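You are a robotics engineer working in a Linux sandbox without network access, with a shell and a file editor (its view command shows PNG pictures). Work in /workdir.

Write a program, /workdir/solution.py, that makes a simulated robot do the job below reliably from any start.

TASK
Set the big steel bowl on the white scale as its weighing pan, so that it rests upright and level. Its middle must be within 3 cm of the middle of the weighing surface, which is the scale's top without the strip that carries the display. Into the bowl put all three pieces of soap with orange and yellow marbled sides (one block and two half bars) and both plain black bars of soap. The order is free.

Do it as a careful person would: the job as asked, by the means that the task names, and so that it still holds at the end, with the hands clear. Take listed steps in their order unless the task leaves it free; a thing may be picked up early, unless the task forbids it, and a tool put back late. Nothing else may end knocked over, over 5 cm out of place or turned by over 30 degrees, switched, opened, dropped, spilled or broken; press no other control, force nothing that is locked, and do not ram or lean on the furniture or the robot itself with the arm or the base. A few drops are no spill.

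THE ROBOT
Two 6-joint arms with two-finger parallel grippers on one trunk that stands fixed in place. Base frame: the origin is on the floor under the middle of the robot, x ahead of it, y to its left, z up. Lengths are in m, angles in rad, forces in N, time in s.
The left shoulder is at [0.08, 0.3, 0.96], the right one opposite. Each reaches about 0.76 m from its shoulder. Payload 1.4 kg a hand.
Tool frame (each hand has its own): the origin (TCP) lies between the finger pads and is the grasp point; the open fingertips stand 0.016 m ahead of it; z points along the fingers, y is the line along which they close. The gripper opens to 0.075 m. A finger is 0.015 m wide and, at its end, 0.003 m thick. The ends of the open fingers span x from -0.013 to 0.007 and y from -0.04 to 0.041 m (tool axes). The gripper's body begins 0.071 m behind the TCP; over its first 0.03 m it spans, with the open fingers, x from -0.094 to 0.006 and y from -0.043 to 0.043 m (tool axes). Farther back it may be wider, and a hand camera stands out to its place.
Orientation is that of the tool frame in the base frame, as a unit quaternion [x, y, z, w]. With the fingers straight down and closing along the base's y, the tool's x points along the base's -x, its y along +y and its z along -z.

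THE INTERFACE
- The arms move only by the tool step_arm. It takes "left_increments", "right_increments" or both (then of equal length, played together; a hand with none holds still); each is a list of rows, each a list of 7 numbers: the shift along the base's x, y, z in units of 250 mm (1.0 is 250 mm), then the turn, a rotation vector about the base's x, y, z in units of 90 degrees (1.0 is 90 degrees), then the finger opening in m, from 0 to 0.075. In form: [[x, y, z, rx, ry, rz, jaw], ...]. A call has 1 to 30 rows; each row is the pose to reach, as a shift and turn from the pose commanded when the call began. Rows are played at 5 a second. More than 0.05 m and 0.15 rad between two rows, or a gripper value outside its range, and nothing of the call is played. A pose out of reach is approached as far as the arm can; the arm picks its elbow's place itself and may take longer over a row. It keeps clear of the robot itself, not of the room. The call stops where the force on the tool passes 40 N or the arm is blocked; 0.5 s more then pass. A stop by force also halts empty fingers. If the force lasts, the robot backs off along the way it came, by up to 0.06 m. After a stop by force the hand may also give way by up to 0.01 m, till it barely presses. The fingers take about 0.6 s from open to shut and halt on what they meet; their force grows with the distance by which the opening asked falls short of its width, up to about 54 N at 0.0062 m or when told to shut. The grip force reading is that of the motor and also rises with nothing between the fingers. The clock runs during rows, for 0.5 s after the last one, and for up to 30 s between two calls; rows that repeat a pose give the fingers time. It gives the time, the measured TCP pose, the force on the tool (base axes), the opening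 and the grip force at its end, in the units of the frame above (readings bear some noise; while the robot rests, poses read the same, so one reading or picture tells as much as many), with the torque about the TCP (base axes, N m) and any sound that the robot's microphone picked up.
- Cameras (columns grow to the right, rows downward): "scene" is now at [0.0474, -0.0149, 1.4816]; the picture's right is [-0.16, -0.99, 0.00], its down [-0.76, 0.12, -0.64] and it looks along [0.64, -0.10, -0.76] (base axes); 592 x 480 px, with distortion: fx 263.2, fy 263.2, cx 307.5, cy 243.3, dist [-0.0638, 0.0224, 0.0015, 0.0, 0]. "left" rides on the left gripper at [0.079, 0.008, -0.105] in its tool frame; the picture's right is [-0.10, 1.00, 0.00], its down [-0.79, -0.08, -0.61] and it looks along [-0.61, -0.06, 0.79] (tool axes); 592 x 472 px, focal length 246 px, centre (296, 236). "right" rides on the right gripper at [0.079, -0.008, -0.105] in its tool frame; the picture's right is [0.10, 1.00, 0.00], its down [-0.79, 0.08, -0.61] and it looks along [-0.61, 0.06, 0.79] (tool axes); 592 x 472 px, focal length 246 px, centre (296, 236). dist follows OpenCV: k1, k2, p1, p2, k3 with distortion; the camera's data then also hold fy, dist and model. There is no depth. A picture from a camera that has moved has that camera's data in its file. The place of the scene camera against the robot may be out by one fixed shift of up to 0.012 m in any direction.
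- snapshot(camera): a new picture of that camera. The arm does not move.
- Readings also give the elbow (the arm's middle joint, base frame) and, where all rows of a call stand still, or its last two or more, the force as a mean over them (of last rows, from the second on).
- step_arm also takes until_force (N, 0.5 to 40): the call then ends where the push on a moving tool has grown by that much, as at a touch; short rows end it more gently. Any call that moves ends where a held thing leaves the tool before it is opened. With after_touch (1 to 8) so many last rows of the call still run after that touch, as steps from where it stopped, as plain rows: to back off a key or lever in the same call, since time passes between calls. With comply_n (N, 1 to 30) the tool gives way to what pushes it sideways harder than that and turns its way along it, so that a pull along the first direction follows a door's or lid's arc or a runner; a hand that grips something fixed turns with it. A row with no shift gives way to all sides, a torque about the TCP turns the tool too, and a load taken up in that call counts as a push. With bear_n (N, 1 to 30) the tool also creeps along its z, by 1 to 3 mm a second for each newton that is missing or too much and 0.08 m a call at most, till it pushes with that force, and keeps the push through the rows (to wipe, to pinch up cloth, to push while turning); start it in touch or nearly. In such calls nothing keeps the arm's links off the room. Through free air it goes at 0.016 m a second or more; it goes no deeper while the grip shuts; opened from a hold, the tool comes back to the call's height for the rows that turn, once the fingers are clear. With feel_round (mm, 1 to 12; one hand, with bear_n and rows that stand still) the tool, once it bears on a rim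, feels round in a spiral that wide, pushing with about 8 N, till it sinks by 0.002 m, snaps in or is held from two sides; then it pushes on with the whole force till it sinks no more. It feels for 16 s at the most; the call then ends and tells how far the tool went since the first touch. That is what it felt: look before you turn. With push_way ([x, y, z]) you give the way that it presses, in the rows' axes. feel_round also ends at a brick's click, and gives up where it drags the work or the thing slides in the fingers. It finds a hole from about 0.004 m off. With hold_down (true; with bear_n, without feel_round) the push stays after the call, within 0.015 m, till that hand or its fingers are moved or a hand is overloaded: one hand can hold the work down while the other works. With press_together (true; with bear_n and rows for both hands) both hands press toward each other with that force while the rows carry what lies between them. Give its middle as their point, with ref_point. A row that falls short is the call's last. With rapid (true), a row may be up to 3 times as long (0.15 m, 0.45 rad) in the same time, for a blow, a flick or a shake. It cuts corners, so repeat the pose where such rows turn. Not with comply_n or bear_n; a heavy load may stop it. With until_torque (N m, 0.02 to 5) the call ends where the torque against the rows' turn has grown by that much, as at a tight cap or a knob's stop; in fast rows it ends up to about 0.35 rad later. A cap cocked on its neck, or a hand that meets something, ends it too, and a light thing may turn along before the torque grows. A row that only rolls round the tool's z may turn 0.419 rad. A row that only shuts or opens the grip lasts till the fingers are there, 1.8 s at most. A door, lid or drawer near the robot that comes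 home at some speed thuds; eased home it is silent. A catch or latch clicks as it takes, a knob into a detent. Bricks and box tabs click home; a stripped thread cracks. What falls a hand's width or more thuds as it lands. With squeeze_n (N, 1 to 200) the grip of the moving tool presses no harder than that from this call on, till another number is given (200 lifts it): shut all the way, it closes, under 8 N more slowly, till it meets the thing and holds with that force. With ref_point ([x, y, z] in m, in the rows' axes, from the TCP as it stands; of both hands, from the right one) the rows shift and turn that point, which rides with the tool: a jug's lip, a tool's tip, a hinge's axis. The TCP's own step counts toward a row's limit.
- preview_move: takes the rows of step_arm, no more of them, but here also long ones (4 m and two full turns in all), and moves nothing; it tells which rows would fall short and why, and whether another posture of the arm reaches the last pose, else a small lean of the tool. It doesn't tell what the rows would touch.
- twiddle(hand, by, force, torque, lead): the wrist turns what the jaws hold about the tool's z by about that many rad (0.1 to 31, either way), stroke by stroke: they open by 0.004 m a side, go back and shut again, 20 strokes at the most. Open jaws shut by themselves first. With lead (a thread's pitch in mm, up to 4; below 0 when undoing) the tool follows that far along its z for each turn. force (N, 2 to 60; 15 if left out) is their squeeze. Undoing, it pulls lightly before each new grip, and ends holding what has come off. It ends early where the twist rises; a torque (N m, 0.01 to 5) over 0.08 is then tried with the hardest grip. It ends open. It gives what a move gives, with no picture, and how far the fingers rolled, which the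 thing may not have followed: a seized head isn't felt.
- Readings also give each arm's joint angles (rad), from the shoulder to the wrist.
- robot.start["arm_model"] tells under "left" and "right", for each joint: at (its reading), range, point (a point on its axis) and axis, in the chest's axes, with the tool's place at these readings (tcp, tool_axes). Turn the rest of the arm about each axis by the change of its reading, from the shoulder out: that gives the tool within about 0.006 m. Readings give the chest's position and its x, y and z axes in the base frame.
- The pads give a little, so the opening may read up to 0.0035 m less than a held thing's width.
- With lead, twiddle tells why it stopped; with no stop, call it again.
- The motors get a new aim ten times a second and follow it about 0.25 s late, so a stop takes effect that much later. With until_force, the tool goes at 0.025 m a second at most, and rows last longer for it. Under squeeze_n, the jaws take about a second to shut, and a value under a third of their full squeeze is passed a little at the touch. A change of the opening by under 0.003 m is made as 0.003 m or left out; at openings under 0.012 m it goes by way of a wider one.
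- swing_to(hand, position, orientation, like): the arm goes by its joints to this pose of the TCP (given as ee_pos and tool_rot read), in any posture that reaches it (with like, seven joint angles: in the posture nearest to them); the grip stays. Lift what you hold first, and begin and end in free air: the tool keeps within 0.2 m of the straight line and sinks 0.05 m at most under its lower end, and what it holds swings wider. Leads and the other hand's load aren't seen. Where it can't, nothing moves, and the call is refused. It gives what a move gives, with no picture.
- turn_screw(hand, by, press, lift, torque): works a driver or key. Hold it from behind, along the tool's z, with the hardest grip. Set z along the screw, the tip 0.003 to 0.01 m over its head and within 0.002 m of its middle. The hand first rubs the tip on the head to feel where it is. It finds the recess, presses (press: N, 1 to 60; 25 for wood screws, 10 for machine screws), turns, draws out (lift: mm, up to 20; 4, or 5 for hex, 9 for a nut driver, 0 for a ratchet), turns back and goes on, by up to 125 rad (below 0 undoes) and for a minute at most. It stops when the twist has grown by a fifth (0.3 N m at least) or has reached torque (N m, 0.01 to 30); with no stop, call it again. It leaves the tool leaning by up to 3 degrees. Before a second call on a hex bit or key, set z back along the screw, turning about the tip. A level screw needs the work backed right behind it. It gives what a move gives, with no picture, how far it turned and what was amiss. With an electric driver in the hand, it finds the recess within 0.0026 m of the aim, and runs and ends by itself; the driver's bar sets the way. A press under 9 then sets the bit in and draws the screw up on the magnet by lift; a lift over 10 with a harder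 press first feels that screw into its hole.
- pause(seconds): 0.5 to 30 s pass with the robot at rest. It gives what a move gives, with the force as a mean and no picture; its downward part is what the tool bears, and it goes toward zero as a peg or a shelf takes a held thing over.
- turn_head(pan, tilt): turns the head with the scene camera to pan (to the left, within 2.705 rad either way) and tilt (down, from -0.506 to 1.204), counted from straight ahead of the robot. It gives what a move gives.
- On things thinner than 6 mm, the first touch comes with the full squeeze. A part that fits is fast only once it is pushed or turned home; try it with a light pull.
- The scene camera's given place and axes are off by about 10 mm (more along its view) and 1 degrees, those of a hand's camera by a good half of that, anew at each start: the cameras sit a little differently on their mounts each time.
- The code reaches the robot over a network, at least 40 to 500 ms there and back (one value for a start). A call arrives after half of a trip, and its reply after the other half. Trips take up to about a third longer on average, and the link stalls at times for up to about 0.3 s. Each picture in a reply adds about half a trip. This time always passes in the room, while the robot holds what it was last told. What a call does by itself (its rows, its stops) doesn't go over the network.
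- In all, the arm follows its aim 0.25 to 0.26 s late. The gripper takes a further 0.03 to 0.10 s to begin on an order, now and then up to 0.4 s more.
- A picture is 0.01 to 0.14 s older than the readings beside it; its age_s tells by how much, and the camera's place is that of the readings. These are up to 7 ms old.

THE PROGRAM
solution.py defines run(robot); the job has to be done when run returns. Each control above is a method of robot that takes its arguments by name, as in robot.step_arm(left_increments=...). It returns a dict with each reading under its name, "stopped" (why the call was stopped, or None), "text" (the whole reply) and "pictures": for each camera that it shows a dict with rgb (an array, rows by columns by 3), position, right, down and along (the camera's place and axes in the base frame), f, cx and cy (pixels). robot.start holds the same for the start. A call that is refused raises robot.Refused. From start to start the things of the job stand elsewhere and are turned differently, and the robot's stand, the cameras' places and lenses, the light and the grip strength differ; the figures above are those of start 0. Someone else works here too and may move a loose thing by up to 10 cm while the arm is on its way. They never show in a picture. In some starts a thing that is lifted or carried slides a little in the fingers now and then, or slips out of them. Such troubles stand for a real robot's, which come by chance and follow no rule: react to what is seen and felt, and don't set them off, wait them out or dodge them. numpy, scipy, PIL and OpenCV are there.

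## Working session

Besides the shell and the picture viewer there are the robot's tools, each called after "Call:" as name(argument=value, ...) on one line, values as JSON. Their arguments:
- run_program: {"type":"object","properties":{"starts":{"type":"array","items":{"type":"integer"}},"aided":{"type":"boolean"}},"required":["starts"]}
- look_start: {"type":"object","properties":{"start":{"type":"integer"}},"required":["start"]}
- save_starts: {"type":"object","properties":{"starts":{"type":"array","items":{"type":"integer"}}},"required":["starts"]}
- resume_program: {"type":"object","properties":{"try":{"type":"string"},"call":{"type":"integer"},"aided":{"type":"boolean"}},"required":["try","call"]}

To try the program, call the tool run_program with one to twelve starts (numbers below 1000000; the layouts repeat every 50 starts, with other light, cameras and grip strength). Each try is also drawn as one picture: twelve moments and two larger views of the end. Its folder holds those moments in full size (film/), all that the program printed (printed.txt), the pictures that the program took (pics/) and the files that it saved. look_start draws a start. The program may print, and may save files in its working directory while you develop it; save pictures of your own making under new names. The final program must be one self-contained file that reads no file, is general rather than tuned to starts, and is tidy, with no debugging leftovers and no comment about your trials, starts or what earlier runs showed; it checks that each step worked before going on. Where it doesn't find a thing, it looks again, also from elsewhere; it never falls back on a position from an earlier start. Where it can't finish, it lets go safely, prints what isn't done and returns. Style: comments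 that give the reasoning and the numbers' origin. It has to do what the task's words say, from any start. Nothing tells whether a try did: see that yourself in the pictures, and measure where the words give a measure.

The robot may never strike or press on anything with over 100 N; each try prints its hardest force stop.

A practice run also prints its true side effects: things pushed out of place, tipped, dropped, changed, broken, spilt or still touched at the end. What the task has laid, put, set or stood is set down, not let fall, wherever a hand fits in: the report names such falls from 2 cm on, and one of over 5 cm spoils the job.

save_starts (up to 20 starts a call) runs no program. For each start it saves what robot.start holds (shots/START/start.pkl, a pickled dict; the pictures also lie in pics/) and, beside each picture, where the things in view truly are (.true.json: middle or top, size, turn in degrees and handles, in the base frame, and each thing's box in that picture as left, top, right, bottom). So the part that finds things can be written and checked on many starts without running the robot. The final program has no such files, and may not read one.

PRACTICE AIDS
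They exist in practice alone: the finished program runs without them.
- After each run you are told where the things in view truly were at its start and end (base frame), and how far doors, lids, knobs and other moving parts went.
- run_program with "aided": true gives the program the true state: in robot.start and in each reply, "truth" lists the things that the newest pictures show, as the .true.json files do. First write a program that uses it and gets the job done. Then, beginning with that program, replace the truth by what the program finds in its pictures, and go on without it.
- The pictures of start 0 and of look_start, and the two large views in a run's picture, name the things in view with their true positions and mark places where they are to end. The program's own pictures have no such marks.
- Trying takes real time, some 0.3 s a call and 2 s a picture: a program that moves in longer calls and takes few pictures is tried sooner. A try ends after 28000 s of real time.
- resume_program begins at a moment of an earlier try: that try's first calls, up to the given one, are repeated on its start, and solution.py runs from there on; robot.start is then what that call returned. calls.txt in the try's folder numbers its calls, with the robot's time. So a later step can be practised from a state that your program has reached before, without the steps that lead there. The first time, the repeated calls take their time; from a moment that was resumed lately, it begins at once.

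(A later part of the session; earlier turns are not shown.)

```bash
cd /workdir; cat src/p5.py; cat tools/dbg.sh tools/show.py tools/lib.py
```

```text
# ------------------------------------------------------------------------------------- job

HEAD_POSES = ((0, 0.9), (0.3, 0.8), (-0.3, 0.8), (0, 1.1))     # pan and tilt


class Job:
    def __init__(self, robot):
        self.robot = robot
        self.arms = self.left, self.right = Arm(robot, 'left'), Arm(robot, 'right')
        self.room = Room()
        self.camera_turn = self.camera_shift = None            # how the head camera is off on its mount
        self.views = {}                                        # the last one from each pose of the head
        self.carried = None                                    # the arm and kind of a piece taken since then
        self.setbacks = 0                                      # since the last step that worked
        self.attempts = dict.fromkeys(WANTED, 0)               # at each kind, since one went into the bowl

    @property
    def missing(self):
        """How many pieces of each kind are not in the bowl yet."""
        return WANTED - Counter(piece.kind for piece in self.room.pile)

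    @staticmethod
    def parking(arm):
        """Beside the bench's work area and out of the head camera's view."""
        return vector(0.25, 0.5 * arm.side, 1.1), hand_axes(0.7 * arm.side, 0.6)

    def raise_arms(self):
        """The hands begin low before the bench, so they rise before they go sideways."""
        for arm in self.arms:
            x, y, _ = arm.reading[0]
            arm.play([(vector(x - 0.04, y, 1.02), hand_axes(0, 0.3)), (vector(x - 0.03, y, 1.12), hand_axes(0, 0.7)),
                      self.parking(arm)])

    def park(self):
        for arm in self.arms:
            if length(arm.pose[0] - self.parking(arm)[0]) > 0.07:
                if self.setbacks:
                    arm.back_out()
                arm.travel(*self.parking(arm), self.room)
                if self.setbacks == 3:                         # it may have learnt from a wrong fit
                    arm.forget()

    # ---------------------------------------------------------------------------- looking

    def judged(self, view, piece=None):
        """Judge colours against the bare strip; close up, against the part that shares a piece's light."""
        room = self.room
        points = bench_grid(room.front + 0.02, 0.06, 0.008 if piece else 0.02)
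        if piece:
            covered = np.any([view.outline(thing.corners(), 8) for thing in room.pieces + [room.scale]], 0)
            bare = view.at(view.seen * ~covered, view.pixels(points[None]))[0]
            points = points[np.argsort(piece.gap(points) - bare)[:80]]
        view.judge_colours(points)
        return view

    def head_view(self, pan, tilt):
        self.robot.turn_head(pan=pan, tilt=tilt)
        view = View(self.robot.snapshot(camera='scene')['pictures']['scene'])
        if self.camera_turn is None:                           # about a degree
            self.camera_turn = rotation(view.squaring_turn(np.full(3, 0.02)) @ view.axes)
        view.axes = view.axes @ self.camera_turn
        if self.camera_shift is not None:
            view.position = view.position + self.camera_shift
        return view

    def find_station(self, view):
        """Find the bench's edge, the scale and the bowl. Tells whether all of them show."""
        room = self.room
        room.front = room.front or find_front(view)
        if room.front is None:
            return False
        self.judged(view)
        room.scale = room.scale or find_scale(view, room.front)
        bowl = room.scale and find_bowl(view, room)
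        if not bowl:
            return False
        if self.camera_shift is None:
            self.camera_shift = range_error(view, room, bowl)
            view.position = view.position + self.camera_shift
            room.front, room.scale = find_front(view), refine_scale(view, room.scale)[0]
            bowl = refine_bowl(view, room, bowl, 0.008)[0]
        elif length(bowl.foot - room.pan) > 0.15 and refine_scale(view, room.scale)[1] < 0.5:
            room.scale = None                                  # it is uncovered, but not in its place
            return False
        room.put_bowl(bowl)
        return True

    def count_in(self, view, earlier):
        """Add the piece last carried to the pile, if it left the hand over the bowl and shows in it."""
        room, (arm, kind), self.carried = self.room, self.carried, None
        x, y, z = arm.parted.mean(0)
        if room.bowl.outside(vector(x, y, min(z, room.bowl.rim[2]))) > 0.015:
            return
        # One more piece changes 5 % of the bowl's mouth or more; grain changes none of it.
        if earlier and view.change(earlier, room.bowl.rim + 0.11 * FLAT_CIRCLE) < 0.015:
            return
        # One that slipped may have bounced out again.
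        if not self.setbacks or len(find_pieces(view, room, self.missing)) < sum(self.missing.values()):
            room.pile.append(resting_guess(kind, arm.parted, arm.held_width, room))

    def survey(self):
        """Look over the bench with the hands out of the way, turning the head till everything shows."""
        self.park()
        room, sightings = self.room, []
        for pose in HEAD_POSES:
            view = self.head_view(*pose)
            if sightings or self.find_station(view):
                self.judged(view).hide(room.bowl.skin(), 2)
                if self.carried:
                    self.count_in(view, self.views.get(pose))
                self.views[pose] = view
                sightings.append(find_pieces(view, room, self.missing))
                if len(sightings[-1]) == sum(self.missing.values()):
                    if not self.setbacks and all(room.strayed(piece) < 0.012 for piece in sightings[-1]):
                        room.settled_view, room.settled = view, copy.deepcopy(sightings[-1])
                    break
        if not sightings:
            raise Setback('the scale and the bowl are not in sight')
        room.pieces = max(sightings, key=len)

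    def scout(self):
        """Look along the bench with the hands' cameras for soap that is hidden from the head."""
        room = self.room
        for arm, stations in ((self.left, (0.55, 0.3, 0.1)), (self.right, (-0.5, -0.3, -0.1))):
            for y in stations:
                arm.travel(vector(room.front - 0.02, y, 1.1), hand_axes(0, 0.45), room)
                view = self.judged(arm.look())
                view.hide(room.bowl.skin(), 8)
                room.pieces = room.pieces or find_pieces(view, room, self.missing)
            self.park()
            if room.pieces:
                return
        raise Setback('no more of the soap is in sight')

    def accept(self, arm, name, fits, shift, vague):
        """A thing shows shifted, so the hand is off by the opposite. But one that shows well away from
        its place may have been moved, so that is believed only once the head camera has looked again."""
        expected = 0.005 + 2.7 * arm.doubt[:2].max()
        if not fits or length(shift) > (0.055 if self.setbacks or arm.holding else expected):
            raise Setback('the %s is not where it was seen' % name)
        if length(shift[:2]) > expected:                       # which can't be the arm's doing
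            arm.covariance[9:11, 9:11] += np.outer(shift[:2], shift[:2])
        arm.learn(arm.slopes[:3], -shift, 0.001 ** 2 * np.eye(3) + np.outer(vague, vague))

    def sight_bowl(self, arm):
        """Set the arm's errors from the bowl's rim. Gives how far off the hand was."""
        view, bowl = arm.look(), self.room.bowl
        score, _, shift = arm.locate(bowl.rim, lambda centres, turns, blur: rim_score(view, centres, turns @ bowl.axes, blur))
        self.accept(arm, 'bowl', score > (0.22 if arm.holding else 0.27), shift, 0.01 * (bowl.rim - view.position))
        return length(shift)

    def sight_piece(self, arm, piece, first=False):
        """Set the arm's errors and the piece's pose from a close view. Gives the turn that it has made."""
        view, room, fits = self.judged(arm.look(), piece), self.room, []
        fallen = first and (self.setbacks > 0 or room.strayed(piece) > 0.012)
        for way, discount in other_ways(view, piece, room, fallen) if first else [(piece, 0)]:
            score, turn, shift = arm.locate(way.centre, lambda centres, turns, blur: box_score(
                view, way, centres, turns @ way.axes, blur), way.leans * (1 if first else 0.2))
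            # A piece that leans has no known height, so its shift is its own and not the hand's.
            found = Box(piece.kind, way.centre + shift * (first and way.leans), turn @ way.axes, way.size)
            # One view can't tell a small near face from a large far one; the head's view can.
            agreed = 0.5 * refine_box(self.views[HEAD_POSES[0]], found, 0.003)[1] if fallen else 0
            fits.append((score + agreed - discount, score, found, way.centre + shift - found.centre))
        _, score, found, shift = max(fits, key=lambda fit: fit[0])
        # Close up, marbled pieces score from 0.62 and black ones from 0.45. The clay bars come to 0.57.
        if score < 0.6 and colour_of(piece) == 'marbled' and piece.centre[0] > room.front + STOCK_FROM:
            room.decoys.append(piece)
            raise Setback('other soap was taken for the %s' % piece.kind)
        self.accept(arm, piece.kind, score > 0.4, shift, 0.045 * (found.centre - view.position))
        turn = found.axes @ piece.axes.T
        piece.centre, piece.axes, piece.size = found.centre, found.axes, found.size
        return turn

    # --------------------------------------------------------------------------- the bowl

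    def bowl_goal(self):
        """The pan's middle. If that is at the end of the left arm's reach, up to 14 mm nearer."""
        far = length((self.room.pan - shoulder(1))[:2])
        return Bowl(self.room.pan - (np.clip(0.3 * (far - 0.62), 0, 0.014), 0, 0))

    def bowl_is_set(self):
        """Within 23 mm of the middle: 3 cm are allowed, and the pictures may be 5 mm out."""
        return length(self.room.bowl.foot - self.room.pan) < 0.023

    def set_bowl(self):
        arm, room = self.right, self.room
        arm.change_target()
        take, put, tilt = plan_carry(arm, room.bowl, self.bowl_goal())
        grip = rim_grip(room.bowl, take, tilt)
        arm.set_opening(OPEN)
        arm.travel(*grip.pose(0.08), room)
        for _ in range(3):
            arm.move(*grip.pose(0.08))
            if self.sight_bowl(arm) < 0.005:
                break
        arm.approach(*grip.pose(0.04))
        arm.approach(*grip.pose())
        arm.take(room.bowl.skin(), grip.width)
        arm.lift(*grip.pose(up=room.pan[2] - room.bowl.foot[2] + 0.03))
        grip = rim_grip(self.bowl_goal(), put, tilt)
        for tries_left in (2, 1, 0):
            arm.move(*grip.pose(up=0.025), 0.015, 0.003)
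            # The bowl's weight alone is worth 11 mm of lag. Relieved of it, the arm springs forward.
            arm.feel(-UP, 0.045, 0.012)
            arm.move(*grip.pose(up=arm.pose[0][2] - grip.position[2]), 0.008)
            # Now that its height is known, the head camera can tell where the bowl is.
            room.put_bowl(self.bowl_goal())
            self.find_station(self.head_view(*HEAD_POSES[0]))
            miss = (self.bowl_goal().foot - room.bowl.foot) * (1, 1, 0)
            if length(miss) < 0.006 or not tries_left:
                break
            arm.move(*grip.pose(up=0.025), 0.015, 0.01)
            grip.position += miss
        arm.let_go()
        arm.play([(arm.aim[0] + 0.09 * grip.back, arm.aim[1])], 0.015)

    # --------------------------------------------------------------------------- the soap

    def next_piece(self):
        """A piece of the first kind that is wanted: the block, which would fall farthest if it
        toppled, needs the empty bowl, and the flat black bars lie best on top. A kind that has
        failed three times waits, as another piece may be in its way."""
        if not self.room.pieces:
            self.scout()
        # Of two of a kind, one that has strayed may lie on the other, so it goes first.
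        return min(self.room.pieces, key=lambda piece: (
            self.attempts[piece.kind] // 3, list(WANTED).index(piece.kind), -self.room.strayed(piece), -piece.top))

    def pick(self, arm, piece, grip):
        room = self.room
        arm.set_opening(OPEN)
        # The first look is from higher up, as the arm may come to rest 2 cm off.
        arm.travel(*arm.eased(*grip.pose(STAND_OFF, 0.025)), room)
        seen, turn = copy.copy(piece), self.sight_piece(arm, piece, first=True)
        grip.turn(piece.centre, turn)
        if length(piece.corners() - seen.corners()).max() > 0.004:
            grip = plan_transfer(arm, room, piece)
            arm.travel(*arm.eased(*grip.pose(STAND_OFF, 0.025)), room)
            grip.turn(piece.centre, self.sight_piece(arm, piece))
        arm.move(*grip.pose(STAND_OFF), tolerance=0.004)
        grip.turn(piece.centre, self.sight_piece(arm, piece))
        arm.opening = grip.opening
        for _ in range(3):
            arm.approach(*grip.pose(NEAR))
            grip.turn(piece.centre, self.sight_piece(arm, piece))
            if abs((grip.pose(NEAR)[0] - arm.pose[0]) @ grip.axes[:, 1]) < 0.004:
                break
        arm.approach(*grip.pose(NEAR / 2))
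        arm.approach(*grip.pose())
        arm.take(piece.skin(), grip.width)
        room.pieces.remove(piece)
        self.carried = arm, piece.kind
        arm.lift(*plan_lift(arm, room, grip))

    def lay(self, arm):
        room = self.room
        arm.change_target()
        lay = plan_lay(arm, room, arm.load, arm.held_width)
        lowest = placed(arm.load, *lay.pose())[:, 2].min()
        above = arm.eased(*lay.pose((room.bowl.foot[2] + RIM_HEIGHT + 0.02 - lowest) / lay.back[2]))
        arm.travel(*above, room)
        for _ in range(2):
            arm.move(*above, tolerance=0.004)
            if self.sight_bowl(arm) < 0.006:
                break
        # The last part of the way in is played straight on, so that no joint reverses before the feeling.
        arm.move(*lay.pose(FEEL_FROM + 0.015))
        arm.play([(arm.aim[0] - 0.015 * lay.back, arm.aim[1])], 0.01)
        pressed = arm.feel(-lay.back, (arm.pose[0] - lay.position) @ lay.back + room_below(room, lay, arm.load))
        arm.let_go(pressed * lay.back)
        arm.move(*lay.pose(FEEL_FROM), 0.01, 0.02)
        arm.move(*above, 0.015, 0.02)

    def transfer(self):
        piece = self.next_piece()
        self.attempts[piece.kind] += 1
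        arms = [self.left] if piece.centre[1] > self.room.bowl.foot[1] + 0.1 else self.arms
        for arm in arms:
            arm.change_target()
        grip, arm = min(((plan_transfer(arm, self.room, piece), arm) for arm in arms), key=lambda way: way[0].cost)
        self.pick(arm, piece, grip)
        self.lay(arm)
        self.attempts[piece.kind] = 0

    def undone(self):
        """What is left to do, in words."""
        left = ['%d of the %s pieces not known to be in the bowl' % (count, kind) for kind, count in self.missing.items()]
        return left if self.room.bowl and self.bowl_is_set() else ['the bowl not in the middle of the scale'] + left

    def step(self):
        """Look, and do the next thing. Tells whether there was nothing left to do."""
        self.survey()
        if not self.bowl_is_set():
            self.set_bowl()
        elif self.missing:
            self.transfer()
        else:
            return True
        self.setbacks = 0
        return False


def run(robot):
    job = Job(robot)
    job.raise_arms()
    for _ in range(30):                                        # seven rounds do it if nothing goes wrong
        try:
            if job.step():
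                print('The bowl stands on the scale with all five pieces of soap in it.')
                return
        except (Setback, robot.Refused) as setback:
            print('Looking again, because %s.' % setback)
            job.setbacks += 1
            if job.setbacks > 6:
                break
    try:
        job.park()
    except (Setback, robot.Refused) as setback:
        print('The hands could not be parked, because %s.' % setback)
    print('Not done: %s.' % '; '.join(job.undone()))
#!/bin/bash
# usage: dbg.sh RUNGLOB [regex]
for d in /workdir/runs/$1; do echo "== ${d##*/}"; grep -E "${2:-.}" $d/debug.txt | sed -E 's/\|[0-9]+\]/]/; s/ +/ /g; s/\[ /[/g; s/, /,/g' | cut -c1-${3:-200}; done
exec(open('/workdir/tools/lib.py').read())
L=[e for d in sorted(glob.glob('/workdir/runs/'+sys.argv[1])) for e in log(d)]
L=[e for e in L if eval(sys.argv[2],dict(e,w=e['what'],l=e.get('label')))] if len(sys.argv)>2 else L
if len(sys.argv)>3:L=eval('L['+sys.argv[3]+']')
cols=int(sys.argv[4]) if len(sys.argv)>4 else 4;s=min(1,1500/cols/592)
cv2.imwrite('/workdir/view/a.png',mont([cv2.resize(picture(e),None,fx=s,fy=s,interpolation=cv2.INTER_AREA) for e in L],cols));print(len(L))
import sys,pickle,json,glob,time
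sys.path.insert(0,'/workdir/tools')
from mont import mont
src=''.join(open(f).read() for f in sorted(glob.glob('/workdir/src/p?.py')))
open('/tmp/cat.py','w').write(src);exec(compile(src,'/tmp/cat.py','exec'))
np.set_printoptions(precision=3,suppress=True,linewidth=200)
def start(n): return pickle.load(open(f'/workdir/shots/{n}/start.pkl','rb'))
def truth(n):
    d=json.load(open(f'/workdir/shots/{n}/pics/000_scene.true.json'));return d if isinstance(d,list) else d['things']
def T(t,name): return [o for o in t if name in o['name']]
def bgr(v,s=1,g=1):
    return cv2.resize((255*np.clip(v.rgb[...,::-1],0,1)**g).astype(np.uint8),None,fx=s,fy=s,interpolation=cv2.INTER_CUBIC)
def seg(im,v,A,B,col,s=1):
    a,b=[((v.pixels(np.array(P))+.5)*s-.5)*16 for P in(A,B)]
    for p,q in zip(a,b):
        if abs(np.r_[p,q]).max()<1e6:cv2.line(im,tuple(map(int,p)),tuple(map(int,q)),col,1,cv2.LINE_AA,4)
E12=[(a,b) for a in range(8) for b in range(a+1,8) if bin(a^b).count('1')==1]
def drawbox(im,v,b,col,s=1):
    C=b.corners();seg(im,v,C[[a for a,_ in E12]],C[[a for _,a in E12]],col,s)
def drawrim(im,v,foot,col,s=1):
    a=np.linspace(0,2*np.pi,80)
    for r in(RIM_OUTER,RIM_INNER):
        P=vector(r*np.cos(a),r*np.sin(a),RIM_HEIGHT)+foot;seg(im,v,P[:-1:2],P[1::2],col,s)
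def true_room(t,bowl_on=True):
    pan=np.array(T(t,'pan')[0]['top']);o=pan*[1,1,0];k=[x for x in t if x['name']=='marbled soap bar'][0]
    P=[Box('marbled block',k['centre'],np.radians(k['yaw']+28+90),[.044,.036,.089]),
       Box('marbled half bar',o+[-.066,.29,.916],np.radians(72),[.091,.023,.038]),Box('marbled half bar',o+[-.067,.289,.879],np.radians(72),[.091,.023,.038]),
       Box('black bar',o+[-.022,.147,.9005],np.pi/2,[.088,.058,.027]),Box('black bar',o+[-.026,.141,.8735],np.pi/2,[.088,.058,.027])]
    b=np.array(T(t,'bowl')[0]['centre'])
    r=Room();r.front,r.scale,r.bowl,r.pieces=pan[0]-.114,Box('scale',o+[.018,0,.869],0,SCALE),Bowl(pan if bowl_on else [b[0],b[1],BENCH]),P;return r
def true_stock(pan):
    o=pan*[1,1,0];return [Box('',o+[.016,.312,.901],0,[.06,.108,.082]),Box('',o+[.136,.444,.893],0,[.3,.09,.066]),Box('',o+[.205,.229,.893],0,[.3,.088,.066]),Box('',o+[.22,.34,.893],0,[.3,.09,.066])]
class Fake:
    def __init__(s,n): s.start=start(n)
def describe(R):
    z=R[:,2];return f'tilt {np.degrees(np.arccos(-z[2])):.0f}'
def parked():
    out=[]
    for d in sorted(glob.glob('/workdir/runs/012_start*')):
        L=pickle.load(open(d+'/log.pkl','rb'));n=int(d.split('start')[1]);out.append((n,L['scene']['pictures']['scene']))
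    for n in(1,5,15):
        L=pickle.load(open(f'/workdir/runs/007_start{n}/log.pkl','rb'))
        out.append((n,[e for e in L[1:] if 'scene' in e.get('pictures',{})][0]['pictures']['scene']))
    return out
def unflat(o):
    if isinstance(o,dict) and '_c' in o:
        r=object.__new__(globals()[o['_c']]);r.__dict__.update({'Bowl':{'axes':np.eye(3)},'Room':{'settled_view':None,'settled':[],'decoys':[]}}.get(o['_c'],{}));r.__dict__.update({k:unflat(v) for k,v in o.items() if k!='_c'})
        if 'yaw' in o:r.axes=about(2,o['yaw'])
        return r
    return [unflat(x) for x in o] if isinstance(o,list) else o
def log(d):
    L=pickle.load(open(d+'/log.pkl','rb'))
    for e in L:
        e['run']=d
        for k in('room','piece'):
            if k in e:e[k]=unflat(e[k])
    return L
def view_of(e):
    if e['what']=='survey':
        v=View(e['pic']);v.axes=e.get('axes',v.axes);v.position=v.position+(0 if e['shift'] is None else e['shift']);return v
    if e['what']=='peek':
        p,R=e['pose'];return View(e['pic'],p+R@e['camera'][0],R@e['camera'][1])
    v=View(e['pic'],e['position'],e['axes']);v.seen=np.unpackbits(e['seen'])[:v.seen.size].reshape(v.seen.shape).astype(np.float32);return v
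def drawpose(im,v,c,R,size,col,s=1):
    C=placed(CORNERS*size,c,R);seg(im,v,C[[a for a,_ in E12]],C[[a for _,a in E12]],col,s)
def drawring(im,v,c,R,col,s=1):
    a=np.linspace(0,2*np.pi,120)
    for r in(RIM_OUTER,RIM_INNER):
        P=placed(vector(r*np.cos(a),r*np.sin(a),0),c,R);k=((P-v.position)@v.axes)[:,2]>0.02;k=k[:-1:2]&k[1::2];seg(im,v,P[:-1:2][k],P[1::2][k],col,s)
def picture(e):
    v=view_of(e);im=bgr(v,1,0.8)
    if e['what']=='survey':
        im=bgr(v,2);r=e['room'];drawrim(im,v,r.bowl.foot,(0,255,0),2);drawbox(im,v,r.scale,(0,0,255),2)
        for b in r.pieces:drawbox(im,v,b,(255,0,0),2)
        c=(v.pixels(r.pan+[0,0.1,0])*2).astype(int);im=im[max(0,c[1]-260):c[1]+212,max(0,c[0]-296):c[0]+296]
    elif e['what']=='peek':
        if len(e['load']):
            for q in v.pixels(placed(e['load'],*e['pose'])).astype(int):cv2.circle(im,tuple(map(int,q)),1,(255,0,0),-1)
    else:
        im[v.seen<.5]=im[v.seen<.5]*.6+(60,0,60)
        if e['fits']:
            k=int(np.argmax([f[1]-.0 for f in e['fits']]));pv,sc,tu,sh=e['fits'][k][:4]
            if e['what']=='sight_bowl':drawring(im,v,pv,e['room'].bowl.axes,(0,0,255));drawring(im,v,pv+sh,e['room'].bowl.axes,(0,255,0))
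            else:
                p=e['piece'];drawpose(im,v,p.centre,p.axes,p.size,(0,0,255))
                if len(e['fits'][k])>4:drawpose(im,v,pv+sh,*e['fits'][k][4],(0,255,0))
            cv2.putText(im,'%.2f'%sc,(3,40),0,.6,(0,255,255),2)
    cv2.putText(im,'%s %d %s'%(e['run'][-9:],e['call'],e.get('label',e['what'])),(3,18),0,.6,(0,255,255),2)
    return im
def crop(im,v,c,s,r=110):
    p=(v.pixels(np.array(c))*s).astype(int)+r*s;im=cv2.copyMakeBorder(im,r*s,r*s,r*s,r*s,0);p=np.clip(p,r*s,np.array(im.shape[1::-1])-r*s);return im[p[1]-r*s:p[1]+r*s,p[0]-r*s:p[0]+r*s]
```

Call:
run_program(starts=[25,26,27,28,29,30], aided=true)

```text
start 25: the program ran to its end; ended at 448 s after 271 calls; force stops 0; side effects: marbled soap bar was let fall 3 cm into its place; picture: runs/021_start25/film.png
truly, at the start (base frame, m): steel mixing bowl middle [0.528, -0.408, 0.922], turned -171.0 degrees; kitchen scale pan top [0.512, -0.08, 0.878], turned 90.0 degrees; marbled soap half bar middle [0.446, 0.21, 0.916], turned -90.0 degrees; marbled soap half bar middle [0.445, 0.209, 0.879], turned -90.0 degrees; marbled soap bar middle [0.436, 0.316, 0.904], turned 135.0 degrees; tar soap bar middle [0.49, 0.067, 0.9], turned -90.0 degrees; tar soap bar middle [0.486, 0.061, 0.873], turned -90.0 degrees; clay soap bar middle [0.508, 0.364, 0.893], turned -90.0 degrees; plain soap bar middle [0.527, 0.241, 0.873], turned -90.0 degrees; plain soap bar middle [0.527, 0.24, 0.9], turned -90.0 degrees; clay soap bar middle [0.53, 0.364, 0.893], turned -90.0 degrees; plain soap bar middle [0.529, 0.223, 0.929], turned -90.0 degrees; rose soap bar middle [0.552, 0.365, 0.893], turned -90.0 degrees; rose soap bar middle [0.572, 0.364, 0.892], turned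 -90.0 degrees; sage soap bar middle [0.595, 0.26, 0.893], turned -90.0 degrees; rose soap bar middle [0.595, 0.364, 0.892], turned -90.0 degrees
truly, at the end (base frame, m): steel mixing bowl middle [0.514, -0.079, 0.94], turned -171.0 degrees; marbled soap half bar middle [0.527, -0.058, 0.902], turned 165.0 degrees; marbled soap half bar middle [0.481, -0.105, 0.915], turned 164.0 degrees; marbled soap bar middle [0.511, -0.083, 0.904], turned -125.0 degrees; tar soap bar middle [0.504, -0.059, 0.938], turned -52.0 degrees; tar soap bar middle [0.545, -0.062, 0.96], turned -46.0 degrees; clay soap bar middle [0.508, 0.364, 0.893], turned -90.0 degrees; clay soap bar middle [0.53, 0.364, 0.893], turned -90.0 degrees; rose soap bar middle [0.552, 0.365, 0.893], turned -90.0 degrees; rose soap bar middle [0.572, 0.364, 0.892], turned -90.0 degrees; rose soap bar middle [0.595, 0.364, 0.892], turned -90.0 degrees; plain soap bar middle [0.529, 0.223, 0.929], turned -90.0 degrees; plain soap bar middle [0.527, 0.24, 0.9], turned -90.0 degrees; plain soap bar middle [0.527, 0.241, 0.873], turned -90.0 degrees; rose soap bar middle [0.621, 0.365, 0.893], turned -90.0 degrees
truly, parts that move: press lever turns from 0 (shut) to 90 (open) degrees: -0 at the start, -0 to -0 on the way, -0 at the end; press ram slides from 0 (shut) to 38 (open) mm: -0 at the start, -0 to -0 on the way, -0 at the end; kitchen scale tare button slides from 0 (shut) to 2 (open) mm: -0 at the start, -0 to -0 on the way, -0 at the end
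Looking again, because the load slipped out of the fingers.
The bowl stands on the scale with all five pieces of soap in it.

start 26: the program ran to its end; ended at 485 s after 315 calls; force stops 0; side effects: none; picture: runs/021_start26/film.png
truly, at the start (base frame, m): steel mixing bowl middle [0.64, -0.26, 0.922], turned -90.0 degrees; kitchen scale pan top [0.612, -0.03, 0.878], turned 90.0 degrees; marbled soap half bar middle [0.546, 0.26, 0.916], turned -90.0 degrees; marbled soap half bar middle [0.545, 0.259, 0.879], turned -90.0 degrees; marbled soap bar middle [0.546, 0.368, 0.904], turned 145.0 degrees; tar soap bar middle [0.59, 0.117, 0.9], turned -90.0 degrees; tar soap bar middle [0.586, 0.111, 0.873], turned -90.0 degrees; plain soap bar middle [0.627, 0.29, 0.9], turned -90.0 degrees; plain soap bar middle [0.627, 0.291, 0.873], turned -90.0 degrees; plain soap bar middle [0.629, 0.273, 0.929], turned -90.0 degrees; clay soap bar middle [0.608, 0.414, 0.893], turned -90.0 degrees; clay soap bar middle [0.63, 0.414, 0.893], turned -90.0 degrees; rose soap bar middle [0.652, 0.415, 0.893], turned -90.0 degrees; sage soap bar middle [0.695, 0.31, 0.893], turned -90.0 degrees; charcoal soap bar middle [0.679, 0.199, 0.893], turned -90.0 degrees; rose soap bar middle [0.695, 0.414, 0.892], turned -90.0 degrees
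truly, at the end (base frame, m): steel mixing bowl middle [0.602, -0.025, 0.94], turned -93.0 degrees; marbled soap half bar middle [0.609, 0.014, 0.905], turned -169.0 degrees; marbled soap half bar middle [0.578, -0.038, 0.928], turned -82.0 degrees; marbled soap bar middle [0.6, -0.035, 0.901], turned -83.0 degrees; tar soap bar middle [0.634, -0.026, 0.936], turned -22.0 degrees; tar soap bar middle [0.655, -0.011, 0.956], turned 2.0 degrees; clay soap bar middle [0.608, 0.414, 0.893], turned -90.0 degrees; clay soap bar middle [0.63, 0.414, 0.893], turned -90.0 degrees; rose soap bar middle [0.652, 0.415, 0.893], turned -90.0 degrees
truly, parts that move: press lever turns from 0 (shut) to 90 (open) degrees: -0 at the start, -0 to -0 on the way, -0 at the end; press ram slides from 0 (shut) to 38 (open) mm: -0 at the start, -0 to -0 on the way, -0 at the end; kitchen scale tare button slides from 0 (shut) to 2 (open) mm: -0 at the start, -0 to -0 on the way, -0 at the end
Looking again, because the load slipped out of the fingers.
The bowl stands on the scale with all five pieces of soap in it.

start 27: the program ran to its end; ended at 459 s after 304 calls; force stops 0; side effects: marbled soap bar was let fall 2 cm into its place; picture: runs/021_start27/film.png
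truly, at the start (base frame, m): steel mixing bowl middle [0.59, -0.31, 0.922], turned -90.0 degrees; kitchen scale pan top [0.562, -0.08, 0.878], turned 90.0 degrees; marbled soap half bar middle [0.496, 0.21, 0.916], turned -90.0 degrees; marbled soap half bar middle [0.495, 0.209, 0.879], turned -90.0 degrees; marbled soap bar middle [0.487, 0.336, 0.904], turned -80.0 degrees; tar soap bar middle [0.54, 0.067, 0.9], turned -90.0 degrees; tar soap bar middle [0.536, 0.061, 0.873], turned -90.0 degrees; clay soap bar middle [0.558, 0.364, 0.893], turned -90.0 degrees; plain soap bar middle [0.577, 0.241, 0.873], turned -90.0 degrees; plain soap bar middle [0.577, 0.24, 0.9], turned -90.0 degrees; clay soap bar middle [0.58, 0.364, 0.893], turned -90.0 degrees; plain soap bar middle [0.579, 0.223, 0.929], turned -90.0 degrees; rose soap bar middle [0.602, 0.365, 0.893], turned -90.0 degrees; rose soap bar middle [0.622, 0.364, 0.892], turned -90.0 degrees; sage soap bar middle [0.645, 0.26, 0.893], turned -90.0 degrees; rose soap bar middle [0.645, 0.364, 0.892], turned -90.0 degrees
truly, at the end (base frame, m): steel mixing bowl middle [0.563, -0.078, 0.94], turned -88.0 degrees; marbled soap half bar middle [0.544, -0.103, 0.904], turned 160.0 degrees; marbled soap half bar middle [0.597, -0.047, 0.918], turned 158.0 degrees; marbled soap bar middle [0.567, -0.069, 0.901], turned -126.0 degrees; tar soap bar middle [0.553, -0.077, 0.935], turned -36.0 degrees; tar soap bar middle [0.567, -0.06, 0.959], turned -36.0 degrees; clay soap bar middle [0.558, 0.364, 0.893], turned -90.0 degrees; clay soap bar middle [0.58, 0.364, 0.893], turned -90.0 degrees; rose soap bar middle [0.602, 0.365, 0.893], turned -90.0 degrees; rose soap bar middle [0.622, 0.364, 0.892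], turned -90.0 degrees; plain soap bar middle [0.579, 0.223, 0.929], turned -90.0 degrees; plain soap bar middle [0.577, 0.24, 0.9], turned -90.0 degrees
truly, parts that move: press lever turns from 0 (shut) to 90 (open) degrees: -0 at the start, -0 to -0 on the way, -0 at the end; press ram slides from 0 (shut) to 38 (open) mm: -0 at the start, -0 to -0 on the way, -0 at the end; kitchen scale tare button slides from 0 (shut) to 2 (open) mm: -0 at the start, -0 to -0 on the way, -0 at the end
Looking again, because the load slipped out of the fingers.
The bowl stands on the scale with all five pieces of soap in it.

start 28: the program ran to its end; ended at 414 s after 293 calls; force stops 0; side effects: none; picture: runs/021_start28/film.png
truly, at the start (base frame, m): steel mixing bowl middle [0.592, -0.334, 0.922], turned -92.0 degrees; kitchen scale pan top [0.562, -0.03, 0.878], turned 90.0 degrees; marbled soap half bar middle [0.496, 0.26, 0.916], turned -90.0 degrees; marbled soap half bar middle [0.495, 0.259, 0.879], turned -90.0 degrees; marbled soap bar middle [0.493, 0.428, 0.904], turned -83.0 degrees; tar soap bar middle [0.54, 0.117, 0.9], turned -90.0 degrees; tar soap bar middle [0.536, 0.111, 0.873], turned -90.0 degrees; plain soap bar middle [0.577, 0.291, 0.873], turned -90.0 degrees; plain soap bar middle [0.577, 0.29, 0.9], turned -90.0 degrees; plain soap bar middle [0.579, 0.273, 0.929], turned -90.0 degrees; clay soap bar middle [0.58, 0.414, 0.893], turned -90.0 degrees; rose soap bar middle [0.602, 0.415, 0.893], turned -90.0 degrees; rose soap bar middle [0.622, 0.414, 0.892], turned -90.0 degrees; sage soap bar middle [0.645, 0.31, 0.893], turned -90.0 degrees; charcoal soap bar middle [0.629, 0.199, 0.893], turned -90.0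 degrees; rose soap bar middle [0.645, 0.414, 0.892], turned -90.0 degrees
truly, at the end (base frame, m): steel mixing bowl middle [0.56, -0.028, 0.94], turned -92.0 degrees; marbled soap half bar middle [0.577, -0.004, 0.906], turned 168.0 degrees; marbled soap half bar middle [0.544, -0.059, 0.912], turned 166.0 degrees; marbled soap bar middle [0.556, -0.03, 0.898], turned 58.0 degrees; tar soap bar middle [0.546, -0.024, 0.94], turned -34.0 degrees; tar soap bar middle [0.591, 0.013, 0.936], turned -31.0 degrees; clay soap bar middle [0.558, 0.414, 0.893], turned -90.0 degrees; clay soap bar middle [0.58, 0.414, 0.893], turned -90.0 degrees; rose soap bar middle [0.602, 0.415, 0.893], turned -90.0 degrees; plain soap bar middle [0.579, 0.273, 0.929], turned -90.0 degrees; rose soap bar middle [0.622, 0.414, 0.892], turned -90.0 degrees; plain soap bar middle [0.577, 0.29, 0.9], turned -90.0 degrees; plain soap bar middle [0.577, 0.291, 0.873], turned -90.0 degrees; rose soap bar middle [0.645, 0.414, 0.892], turned -90.0 degrees; rose soap bar middle [0.671, 0.415, 0.893], turned -90.0 degrees
truly, parts that move: press lever turns from 0 (shut) to 90 (open) degrees: -0 at the start, -0 to -0 on the way, -0 at the end; press ram slides from 0 (shut) to 38 (open) mm: -0 at the start, -0 to -0 on the way, -0 at the end; kitchen scale tare button slides from 0 (shut) to 2 (open) mm: -0 at the start, -0 to -0 on the way, -0 at the end
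The bowl stands on the scale with all five pieces of soap in it.

start 29: the program ran to its end; ended at 448 s after 307 calls; force stops 0; side effects: none; picture: runs/021_start29/film.png
truly, at the start (base frame, m): steel mixing bowl middle [0.576, -0.436, 0.922], turned 173.0 degrees; kitchen scale pan top [0.562, -0.13, 0.878], turned 90.0 degrees; marbled soap half bar middle [0.496, 0.16, 0.916], turned -90.0 degrees; marbled soap half bar middle [0.495, 0.159, 0.879], turned -90.0 degrees; marbled soap bar middle [0.488, 0.274, 0.904], turned -53.0 degrees; tar soap bar middle [0.54, 0.017, 0.9], turned -90.0 degrees; tar soap bar middle [0.536, 0.011, 0.873], turned -90.0 degrees; clay soap bar middle [0.558, 0.314, 0.893], turned -90.0 degrees; clay soap bar middle [0.58, 0.314, 0.893], turned -90.0 degrees; plain soap bar middle [0.577, 0.191, 0.873], turned -90.0 degrees; plain soap bar middle [0.577, 0.19, 0.9], turned -90.0 degrees; rose soap bar middle [0.602, 0.315, 0.893], turned -90.0 degrees; plain soap bar middle [0.579, 0.173, 0.929], turned -90.0 degrees; rose soap bar middle [0.622, 0.314, 0.892], turned -90.0 degrees; kitchen scale middle [0.58, -0.13, 0.869], turned 90.0 degrees; rose soap bar middle [0.645, 0.314, 0.892], turned -90.0 degrees
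truly, at the end (base frame, m): steel mixing bowl middle [0.558, -0.122, 0.94], turned -167.0 degrees; marbled soap half bar middle [0.543, -0.157, 0.91], turned -22.0 degrees; marbled soap half bar middle [0.577, -0.095, 0.91], turned 157.0 degrees; marbled soap bar middle [0.563, -0.117, 0.902], turned 46.0 degrees; tar soap bar middle [0.579, -0.115, 0.942], turned -43.0 degrees; tar soap bar middle [0.526, -0.162, 0.934], turned -42.0 degrees; clay soap bar middle [0.558, 0.314, 0.893], turned -90.0 degrees; clay soap bar middle [0.58, 0.314, 0.893], turned -90.0 degrees; rose soap bar middle [0.602, 0.315, 0.893], turned -90.0 degrees; rose soap bar middle [0.622, 0.314, 0.892], turned -90.0 degrees
truly, parts that move: kitchen scale tare button slides from 0 (shut) to 2 (open) mm: -0 at the start, -0 to -0 on the way, -0 at the end; press lever turns from 0 (shut) to 90 (open) degrees: -0 at the start, -0 to -0 on the way, -0 at the end; press ram slides from 0 (shut) to 38 (open) mm: -0 at the start, -0 to -0 on the way, -0 at the end
Looking again, because the bowl is not where it was seen.
The bowl stands on the scale with all five pieces of soap in it.

start 30: the program ran to its end; ended at 410 s after 288 calls; force stops 0; side effects: none; picture: runs/021_start30/film.png
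truly, at the start (base frame, m): steel mixing bowl middle [0.59, -0.36, 0.922], turned -90.0 degrees; kitchen scale pan top [0.562, -0.13, 0.878], turned 90.0 degrees; marbled soap half bar middle [0.496, 0.16, 0.916], turned -90.0 degrees; marbled soap half bar middle [0.495, 0.159, 0.879], turned -90.0 degrees; marbled soap bar middle [0.49, 0.334, 0.904], turned 180.0 degrees; tar soap bar middle [0.54, 0.017, 0.9], turned -90.0 degrees; tar soap bar middle [0.536, 0.011, 0.873], turned -90.0 degrees; clay soap bar middle [0.558, 0.314, 0.893], turned -90.0 degrees; clay soap bar middle [0.58, 0.314, 0.893], turned -90.0 degrees; plain soap bar middle [0.577, 0.191, 0.873], turned -90.0 degrees; plain soap bar middle [0.577, 0.19, 0.9], turned -90.0 degrees; rose soap bar middle [0.602, 0.315, 0.893], turned -90.0 degrees; plain soap bar middle [0.579, 0.173, 0.929], turned -90.0 degrees; rose soap bar middle [0.622, 0.314, 0.892], turned -90.0 degrees; kitchen scale middle [0.58, -0.13, 0.869], turned 90.0 degrees; rose soap bar middle [0.645, 0.314, 0.892], turned -90.0 degrees
truly, at the end (base frame, m): steel mixing bowl middle [0.562, -0.123, 0.94], turned -92.0 degrees; marbled soap half bar middle [0.539, -0.152, 0.909], turned 151.0 degrees; marbled soap half bar middle [0.584, -0.103, 0.905], turned 150.0 degrees; marbled soap bar middle [0.558, -0.126, 0.902], turned 44.0 degrees; tar soap bar middle [0.562, -0.117, 0.94], turned -39.0 degrees; tar soap bar middle [0.562, -0.101, 0.967], turned -45.0 degrees; clay soap bar middle [0.558, 0.314, 0.893], turned -90.0 degrees; clay soap bar middle [0.58, 0.314, 0.893], turned -90.0 degrees; rose soap bar middle [0.602, 0.315, 0.893], turned -90.0 degrees
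truly, parts that move: kitchen scale tare button slides from 0 (shut) to 2 (open) mm: -0 at the start, -0 to -0 on the way, -0 at the end; press lever turns from 0 (shut) to 90 (open) degrees: -0 at the start, -0 to -0 on the way, -0 at the end; press ram slides from 0 (shut) to 38 (open) mm: -0 at the start, -0 to -0 on the way, -0 at the end
The bowl stands on the scale with all five pieces of soap in it.
```

```bash
cd /workdir; tools/dbg.sh '021_start2[567]' 'SETBACK|SURVEY|GRIP|lift|took|truth|!!|END' 230
```

```text
== 021_start25
[4] SURVEY pan [495 -66 878] yaw 0.5 front -113 pile 0 bowl [18 -327 -18] lack[-22,141,874]91/27 lack[-22,141,900]91/27 half[-66,287,879]72/37 half[-66,287,916]72/37 ed b[-73,395,904]74/88
[4] truth steb[528,-408,922](-171,0) kit [512,-80,878](90,None) marh[446,210,916](-90,0) marh[445,209,879](-90,0) marb[436,316,904](135,0) tarr[490,67,900](-90,0) tarr[486,61,873](-90,0)
[18] took 14
[19] peek took ('ste',[528,-407,923],-171.0,0)
[44] SURVEY pile 0 bowl [5 0 0] lack[-22,141,874]91/27 lack[-22,141,900]91/27 half[-65,287,879]72/37 half[-65,287,916]72/37 ed b[-73,395,904]75/88
[44] truth steb[515,-79,940](-171,0) kit [512,-80,878](90,None) marh[446,210,916](-90,0) marh[445,209,879](-90,0) marb[436,316,904](135,0) tarr[490,67,900](-90,0) tarr[486,61,873](-90,0)
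[44] GRIP marbled block rel [-1 -2 33] p[422 326 937] head -101 tilt 14 bank 2 w 35 63 at [-73 395 904] 75 0.0 back [-0.077 -0.135 0.988] cost 0.041
[57] took 35
[58] peek took ('mar',[436,316,905],136.0,2)
[58] lift [15 -8 65] from edge 55
[86] SURVEY pile 1 bowl [4 0 0] lack[-22,141,874]91/27 lack[-22,141,900]91/27 half[-65,287,879]72/37 half[-65,287,916]72/37
[86] GRIP marbled half bar rel [-8 -24 4] p[422 196 920] head 71 tilt 39 bank -6 w 22 50 at [-65 287 916] 72 0.0 back [-0.212 -0.363 0.907] cost 0.053
[100] took 22
[101] peek took ('mar',[446,210,917],-89.0,7)
[101] lift [3 -22 60] from edge 51
[132] SURVEY pile 2 bowl [4 0 0] lack[-22,141,874]91/27 lack[-22,141,900]91/27 half[-65,288,878]70/37
[132] GRIP marbled half bar rel [-8 -24 4] p[421 197 883] head 70 tilt 40 bank -6 w 22 50 at [-65 288 878] 70 0.0 back [-0.22 -0.358 0.907] cost 0.055
[143] took 21
[144] peek took ('mar',[446,209,880],-90.0,6)
[144] lift [11 -21 60] from edge 58
[170] SURVEY pile 3 bowl [4 0 0] lack[-22,141,874]91/27 lack[-22,141,900]91/27
[170] GRIP black bar rel [-1 25 10] p[472 100 911] head -78 tilt 43 bank 0 w 58 75 at [-22 141 900] 91 0.0 back [-0.081 0.35 0.933] cost 0.078
[182] took 60
[183] peek took ('tar',[493,70,901],-81.0,0)
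[183] lift [-4 21 62] from edge 88
[210] SURVEY pile 4 bowl [4 0 0] lack[-24,141,874]93/27
[210] GRIP black bar rel [-2 25 10] p[470 99 883] head -79 tilt 41 bank -0 w 58 75 at [-24 141 874] 93 0.0 back [-0.036 0.191 0.981] cost 0.108
[221] took 58
[222] peek took ('tar',[489,59,873],-86.0,0)
[222] lift [-1 12 65] from edge 87
[223] !! stopped in row 7 (left hand): the held thing left the tool; the commanded pose is now the measured one ['stopped in row 7 (left hand): the held thing left the tool; the commanded pose is now the measured one']
[223] SETBACK the load slipped out of the fingers ['transfer','pick','lift','move','_dropplay','play'] [[466,107,924],[252,-500,1103]]
[227] SURVEY pile 4 bowl [4 0 0] lack[-31,142,874]95/27
[227] truth steb[514,-79,940](-171,0) marh[528,-58,902](165,1) marh[481,-105,914](164,28) marb[511,-83,904](-125,90) tarr[500,-63,940](-50,12) tarr[479,63,873](-84,0)
[227] GRIP black bar rel [-2 25 8] p[462 100 882] head -82 tilt 40 bank 0 w 58 75 at [-31 142 874] 95 0.0 back [-0.026 0.189 0.982] cost 0.103
[238] took 58
[239] peek took ('tar',[481,63,873],-84.0,0)
[239] lift [-2 11 65] from edge 79
[271] SURVEY pile 5 bowl [4 0 0] 
[271] truth steb[514,-79,940](-171,0) marh[527,-58,902](165,1) marh[481,-105,915](164,27) marb[511,-83,904](-125,90) tarr[504,-59,938](-52,8) tarr[545,-62,960](-46,8)
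[271] END cpu 82
== 021_start26
[4] SURVEY pan [597 -22 878] yaw -0.1 front -113 pile 0 bowl [26 -232 -18] lack[-21,142,874]91/27 lack[-21,142,900]91/27 half[-66,287,879]70/37 half[-66,287,916]70/37 ed b[-65,396,904]4/88
[4] truth steb[640,-260,922](-90,0) kit [612,-30,878](90,None) marh[546,260,916](-90,0) marh[545,259,879](-90,0) marb[546,368,904](145,0) tarr[590,117,900](-90,0) tarr[586,111,873](-90,0)
[17] took 14
[18] peek took ('ste',[638,-255,924],-90.0,2)
[57] SURVEY pile 0 bowl [-3 6 0] lack[-20,142,874]97/27 lack[-20,142,900]97/27 half[-66,287,879]71/37 half[-66,287,916]71/37 ed b[-63,399,904]89/88
[57] truth steb[612,-24,940](-90,0) kit [612,-30,878](90,None) marh[546,260,916](-90,0) marh[545,259,879](-90,0) marb[546,368,904](145,0) tarr[590,117,900](-90,0) tarr[586,111,873](-90,0)
[57] GRIP marbled block rel [0 0 30] p[534 377 934] head -1 tilt 40 bank 0 w 42 70 at [-63 399 904] 89 0.0 back [-0.408 0.005 0.913] cost 0.063
[71] took 43
[72] peek took ('mar',[546,369,904],145.0,0)
[72] lift [8 2 61] from edge 57
[106] SURVEY pile 1 bowl [-10 6 0] lack[-20,142,874]94/27 lack[-20,142,900]94/27 half[-66,287,879]71/37 half[-66,287,916]71/37
[106] GRIP marbled half bar rel [-8 -24 5] p[523 241 920] head 69 tilt 41 bank -7 w 22 50 at [-66 287 916] 71 0.0 back [-0.246 -0.334 0.91 ] cost 0.074
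[121] took 22
[122] peek took ('mar',[548,261,917],-90.0,7)
[122] lift [-14 -20 61] from edge 32
[151] SURVEY pile 2 bowl [-10 6 0] lack[-20,142,874]97/27 lack[-20,142,900]97/27 half[-65,288,878]70/37
[151] GRIP marbled half bar rel [-8 -24 5] p[524 242 883] head 71 tilt 42 bank -5 w 22 50 at [-65 288 878] 70 0.0 back [-0.213 -0.353 0.911] cost 0.071
[162] took 21
[163] peek took ('mar',[545,260,880],-89.0,5)
[163] lift [-5 -21 61] from edge 45
[166] !! stopped in row 15 (left hand): the held thing left the tool; the commanded pose is now the measured one ['stopped in row 15 (left hand): the held thing left the tool; the commanded pose is now the measured one']
[166] SETBACK the load slipped out of the fingers ['transfer','lay','travel','_dropplay','play'] [[542,162,1056],[251,-500,1105]]
[170] SURVEY pile 2 bowl [-10 6 0] lack[-21,140,874]97/27 lack[-21,140,900]97/27 half[-40,206,871]4/22
[170] truth steb[602,-25,940](-93,0) marh[614,17,912](-169,31) marh[544,165,906](-12,90) marb[599,-31,901](-83,90) tarr[590,117,900](-90,0) tarr[586,111,873](-90,0)
[170] GRIP marbled half bar rel [-30 -3 10] p[526 182 881] head -11 tilt 49 bank 0 w 37 65 at [-40 206 871] 4 0.0 back [-0.376 0.068 0.924] cost 0.093
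[173] GRIP marbled half bar rel [3 -1 28] p[529 171 929] head -11 tilt 46 bank -0 w 37 65 at [-71 194 901] 169 59.7 back [-0.763 0.15 0.629] cost 0.069
[184] took 38
[185] peek took ('mar',[544,165,906],-12.0,90)
[185] lift [-11 8 42] from edge 28
[215] SURVEY pile 3 bowl [-10 5 0] lack[-20,142,874]97/27 lack[-20,142,900]97/27
[215] GRIP black bar rel [-3 25 8] p[573 144 908] head -79 tilt 51 bank 3 w 58 75 at [-20 142 900] 97 0.0 back [-0.129 0.418 0.899] cost 0.091
[218] GRIP black bar rel [0 25 7] p[577 145 907] head -77 tilt 56 bank 1 w 58 75 at [-20 142 900] 89 0.0 back [-0.117 0.44 0.89 ] cost 0.106
[237] took 60
[238] peek took ('tar',[596,116,900],-81.0,0)
[238] lift [-7 26 59] from edge 86
[269] SURVEY pile 4 bowl [-10 5 0] lack[-22,139,874]89/27
[269] GRIP black bar rel [0 25 10] p[575 141 883] head -79 tilt 46 bank 4 w 58 75 at [-22 139 874] 89 0.0 back [-0.118 0.291 0.95 ] cost 0.136
[284] took 58
[285] peek took ('tar',[591,113,874],-80.0,1)
[285] lift [-7 17 63] from edge 84
[315] SURVEY pile 5 bowl [-10 4 0] 
[315] truth steb[602,-25,940](-93,0) marh[609,14,905](-169,59) marh[578,-38,928](-82,90) marb[600,-35,901](-83,90) tarr[634,-26,936](-22,25) tarr[655,-11,956](2,25)
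[315] END cpu 92
== 021_start27
[4] SURVEY pan [555 -75 878] yaw 0.1 front -113 pile 0 bowl [29 -234 -18] lack[-20,145,874]93/27 lack[-20,145,900]93/27 half[-66,290,879]72/37 half[-66,290,916]72/37 ed b[-73,419,904]36/88
[4] truth steb[590,-310,922](-90,0) kit [562,-80,878](90,None) marh[496,210,916](-90,0) marh[495,209,879](-90,0) marb[487,336,904](-80,0) tarr[540,67,900](-90,0) tarr[536,61,873](-90,0)
[18] took 14
[19] peek took ('ste',[588,-307,923],-89.0,1)
[62] SURVEY pile 0 bowl [1 2 0] lack[-20,144,874]92/27 lack[-20,144,900]92/27 half[-66,290,879]72/37 half[-66,290,916]72/37 ed b[-73,419,904]36/88
[62] truth steb[563,-78,940](-88,0) kit [562,-80,878](90,None) marh[496,210,916](-90,0) marh[495,209,879](-90,0) marb[487,336,904](-80,0) tarr[541,69,900](-89,0) tarr[536,61,873](-90,0)
[62] GRIP marbled block rel [0 0 30] p[482 344 934] head 126 tilt 14 bank 0 w 42 70 at [-73 419 904] 36 0.0 back [-0.088 0.121 0.989] cost 0.036
[75] took 43
[76] peek took ('mar',[487,336,904],-80.0,0)
[76] lift [15 7 65] from edge 55
[77] !! stopped in row 7 (left hand): the held thing left the tool; the commanded pose is now the measured one ['stopped in row 7 (left hand): the held thing left the tool; the commanded pose is now the measured one']
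[77] SETBACK the load slipped out of the fingers ['transfer','pick','lift','move','_dropplay','play'] [[490,348,988],[252,-501,1105]]
[81] SURVEY pile 0 bowl [2 2 0] lack[-20,144,874]92/27 lack[-20,144,900]92/27 half[-66,290,879]72/37 half[-66,290,916]72/37 ed b[-78,436,878]123/35
[81] truth steb[563,-78,940](-88,0) kit [562,-80,878](90,None) marh[496,210,916](-90,0) marh[495,209,879](-90,0) marb[483,355,879](-148,90) tarr[541,69,900](-89,0) tarr[536,61,873](-90,0)
[81] GRIP marbled block rel [-14 21 4] p[464 382 881] head -57 tilt 40 bank 0 w 42 70 at [-78 436 878] 123 0.0 back [-0.225 0.34 0.913] cost 0.049
[95] took 44
[96] peek took ('mar',[483,355,879],-148.0,90)
[96] lift [6 20 61] from edge 41
[126] SURVEY pile 1 bowl [2 1 0] lack[-20,145,874]93/27 lack[-20,145,900]93/27 half[-66,290,879]72/37 half[-66,290,916]72/37
[126] GRIP marbled half bar rel [-8 -24 4] p[482 191 920] head 69 tilt 40 bank -5 w 22 50 at [-66 290 916] 72 0.0 back [-0.209 -0.357 0.91 ] cost 0.063
[140] took 22
[141] peek took ('mar',[497,209,917],-94.0,6)
[141] lift [7 -21 61] from edge 56
[171] SURVEY pile 2 bowl [3 2 0] lack[-20,144,874]92/27 lack[-20,144,900]92/27 half[-64,291,878]72/37
[171] GRIP marbled half bar rel [-8 -24 5] p[483 191 883] head 72 tilt 41 bank -6 w 22 50 at [-64 291 878] 72 0.0 back [-0.219 -0.361 0.906] cost 0.065
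[183] took 22
[184] peek took ('mar',[494,210,880],-89.0,7)
[184] lift [6 -21 60] from edge 57
[214] SURVEY pile 3 bowl [4 1 0] lack[-20,145,874]93/27 lack[-20,145,900]93/27
[214] GRIP black bar rel [-2 25 13] p[534 95 914] head -77 tilt 43 bank 0 w 58 75 at [-20 145 900] 93 0.0 back [-0.076 0.325 0.943] cost 0.080
[227] took 60
[228] peek took ('tar',[543,67,900],-83.0,0)
[228] lift [-3 20 63] from edge 90
[261] SURVEY pile 4 bowl [3 2 0] lack[-22,142,874]92/27
[261] GRIP black bar rel [-1 25 9] p[532 92 882] head -79 tilt 42 bank 0 w 58 75 at [-22 142 874] 92 0.0 back [-0.04 0.193 0.98 ] cost 0.102
[273] took 58
[274] peek took ('tar',[537,60,874],-86.0,0)
[274] lift [-2 12 65] from edge 89
[304] SURVEY pile 5 bowl [4 2 0] 
[304] truth steb[563,-78,940](-88,0) marh[544,-103,904](160,33) marh[597,-47,918](158,33) marb[567,-69,901](-126,90) tarr[553,-77,935](-36,8) tarr[567,-60,959](-36,8)
[304] END cpu 86
```

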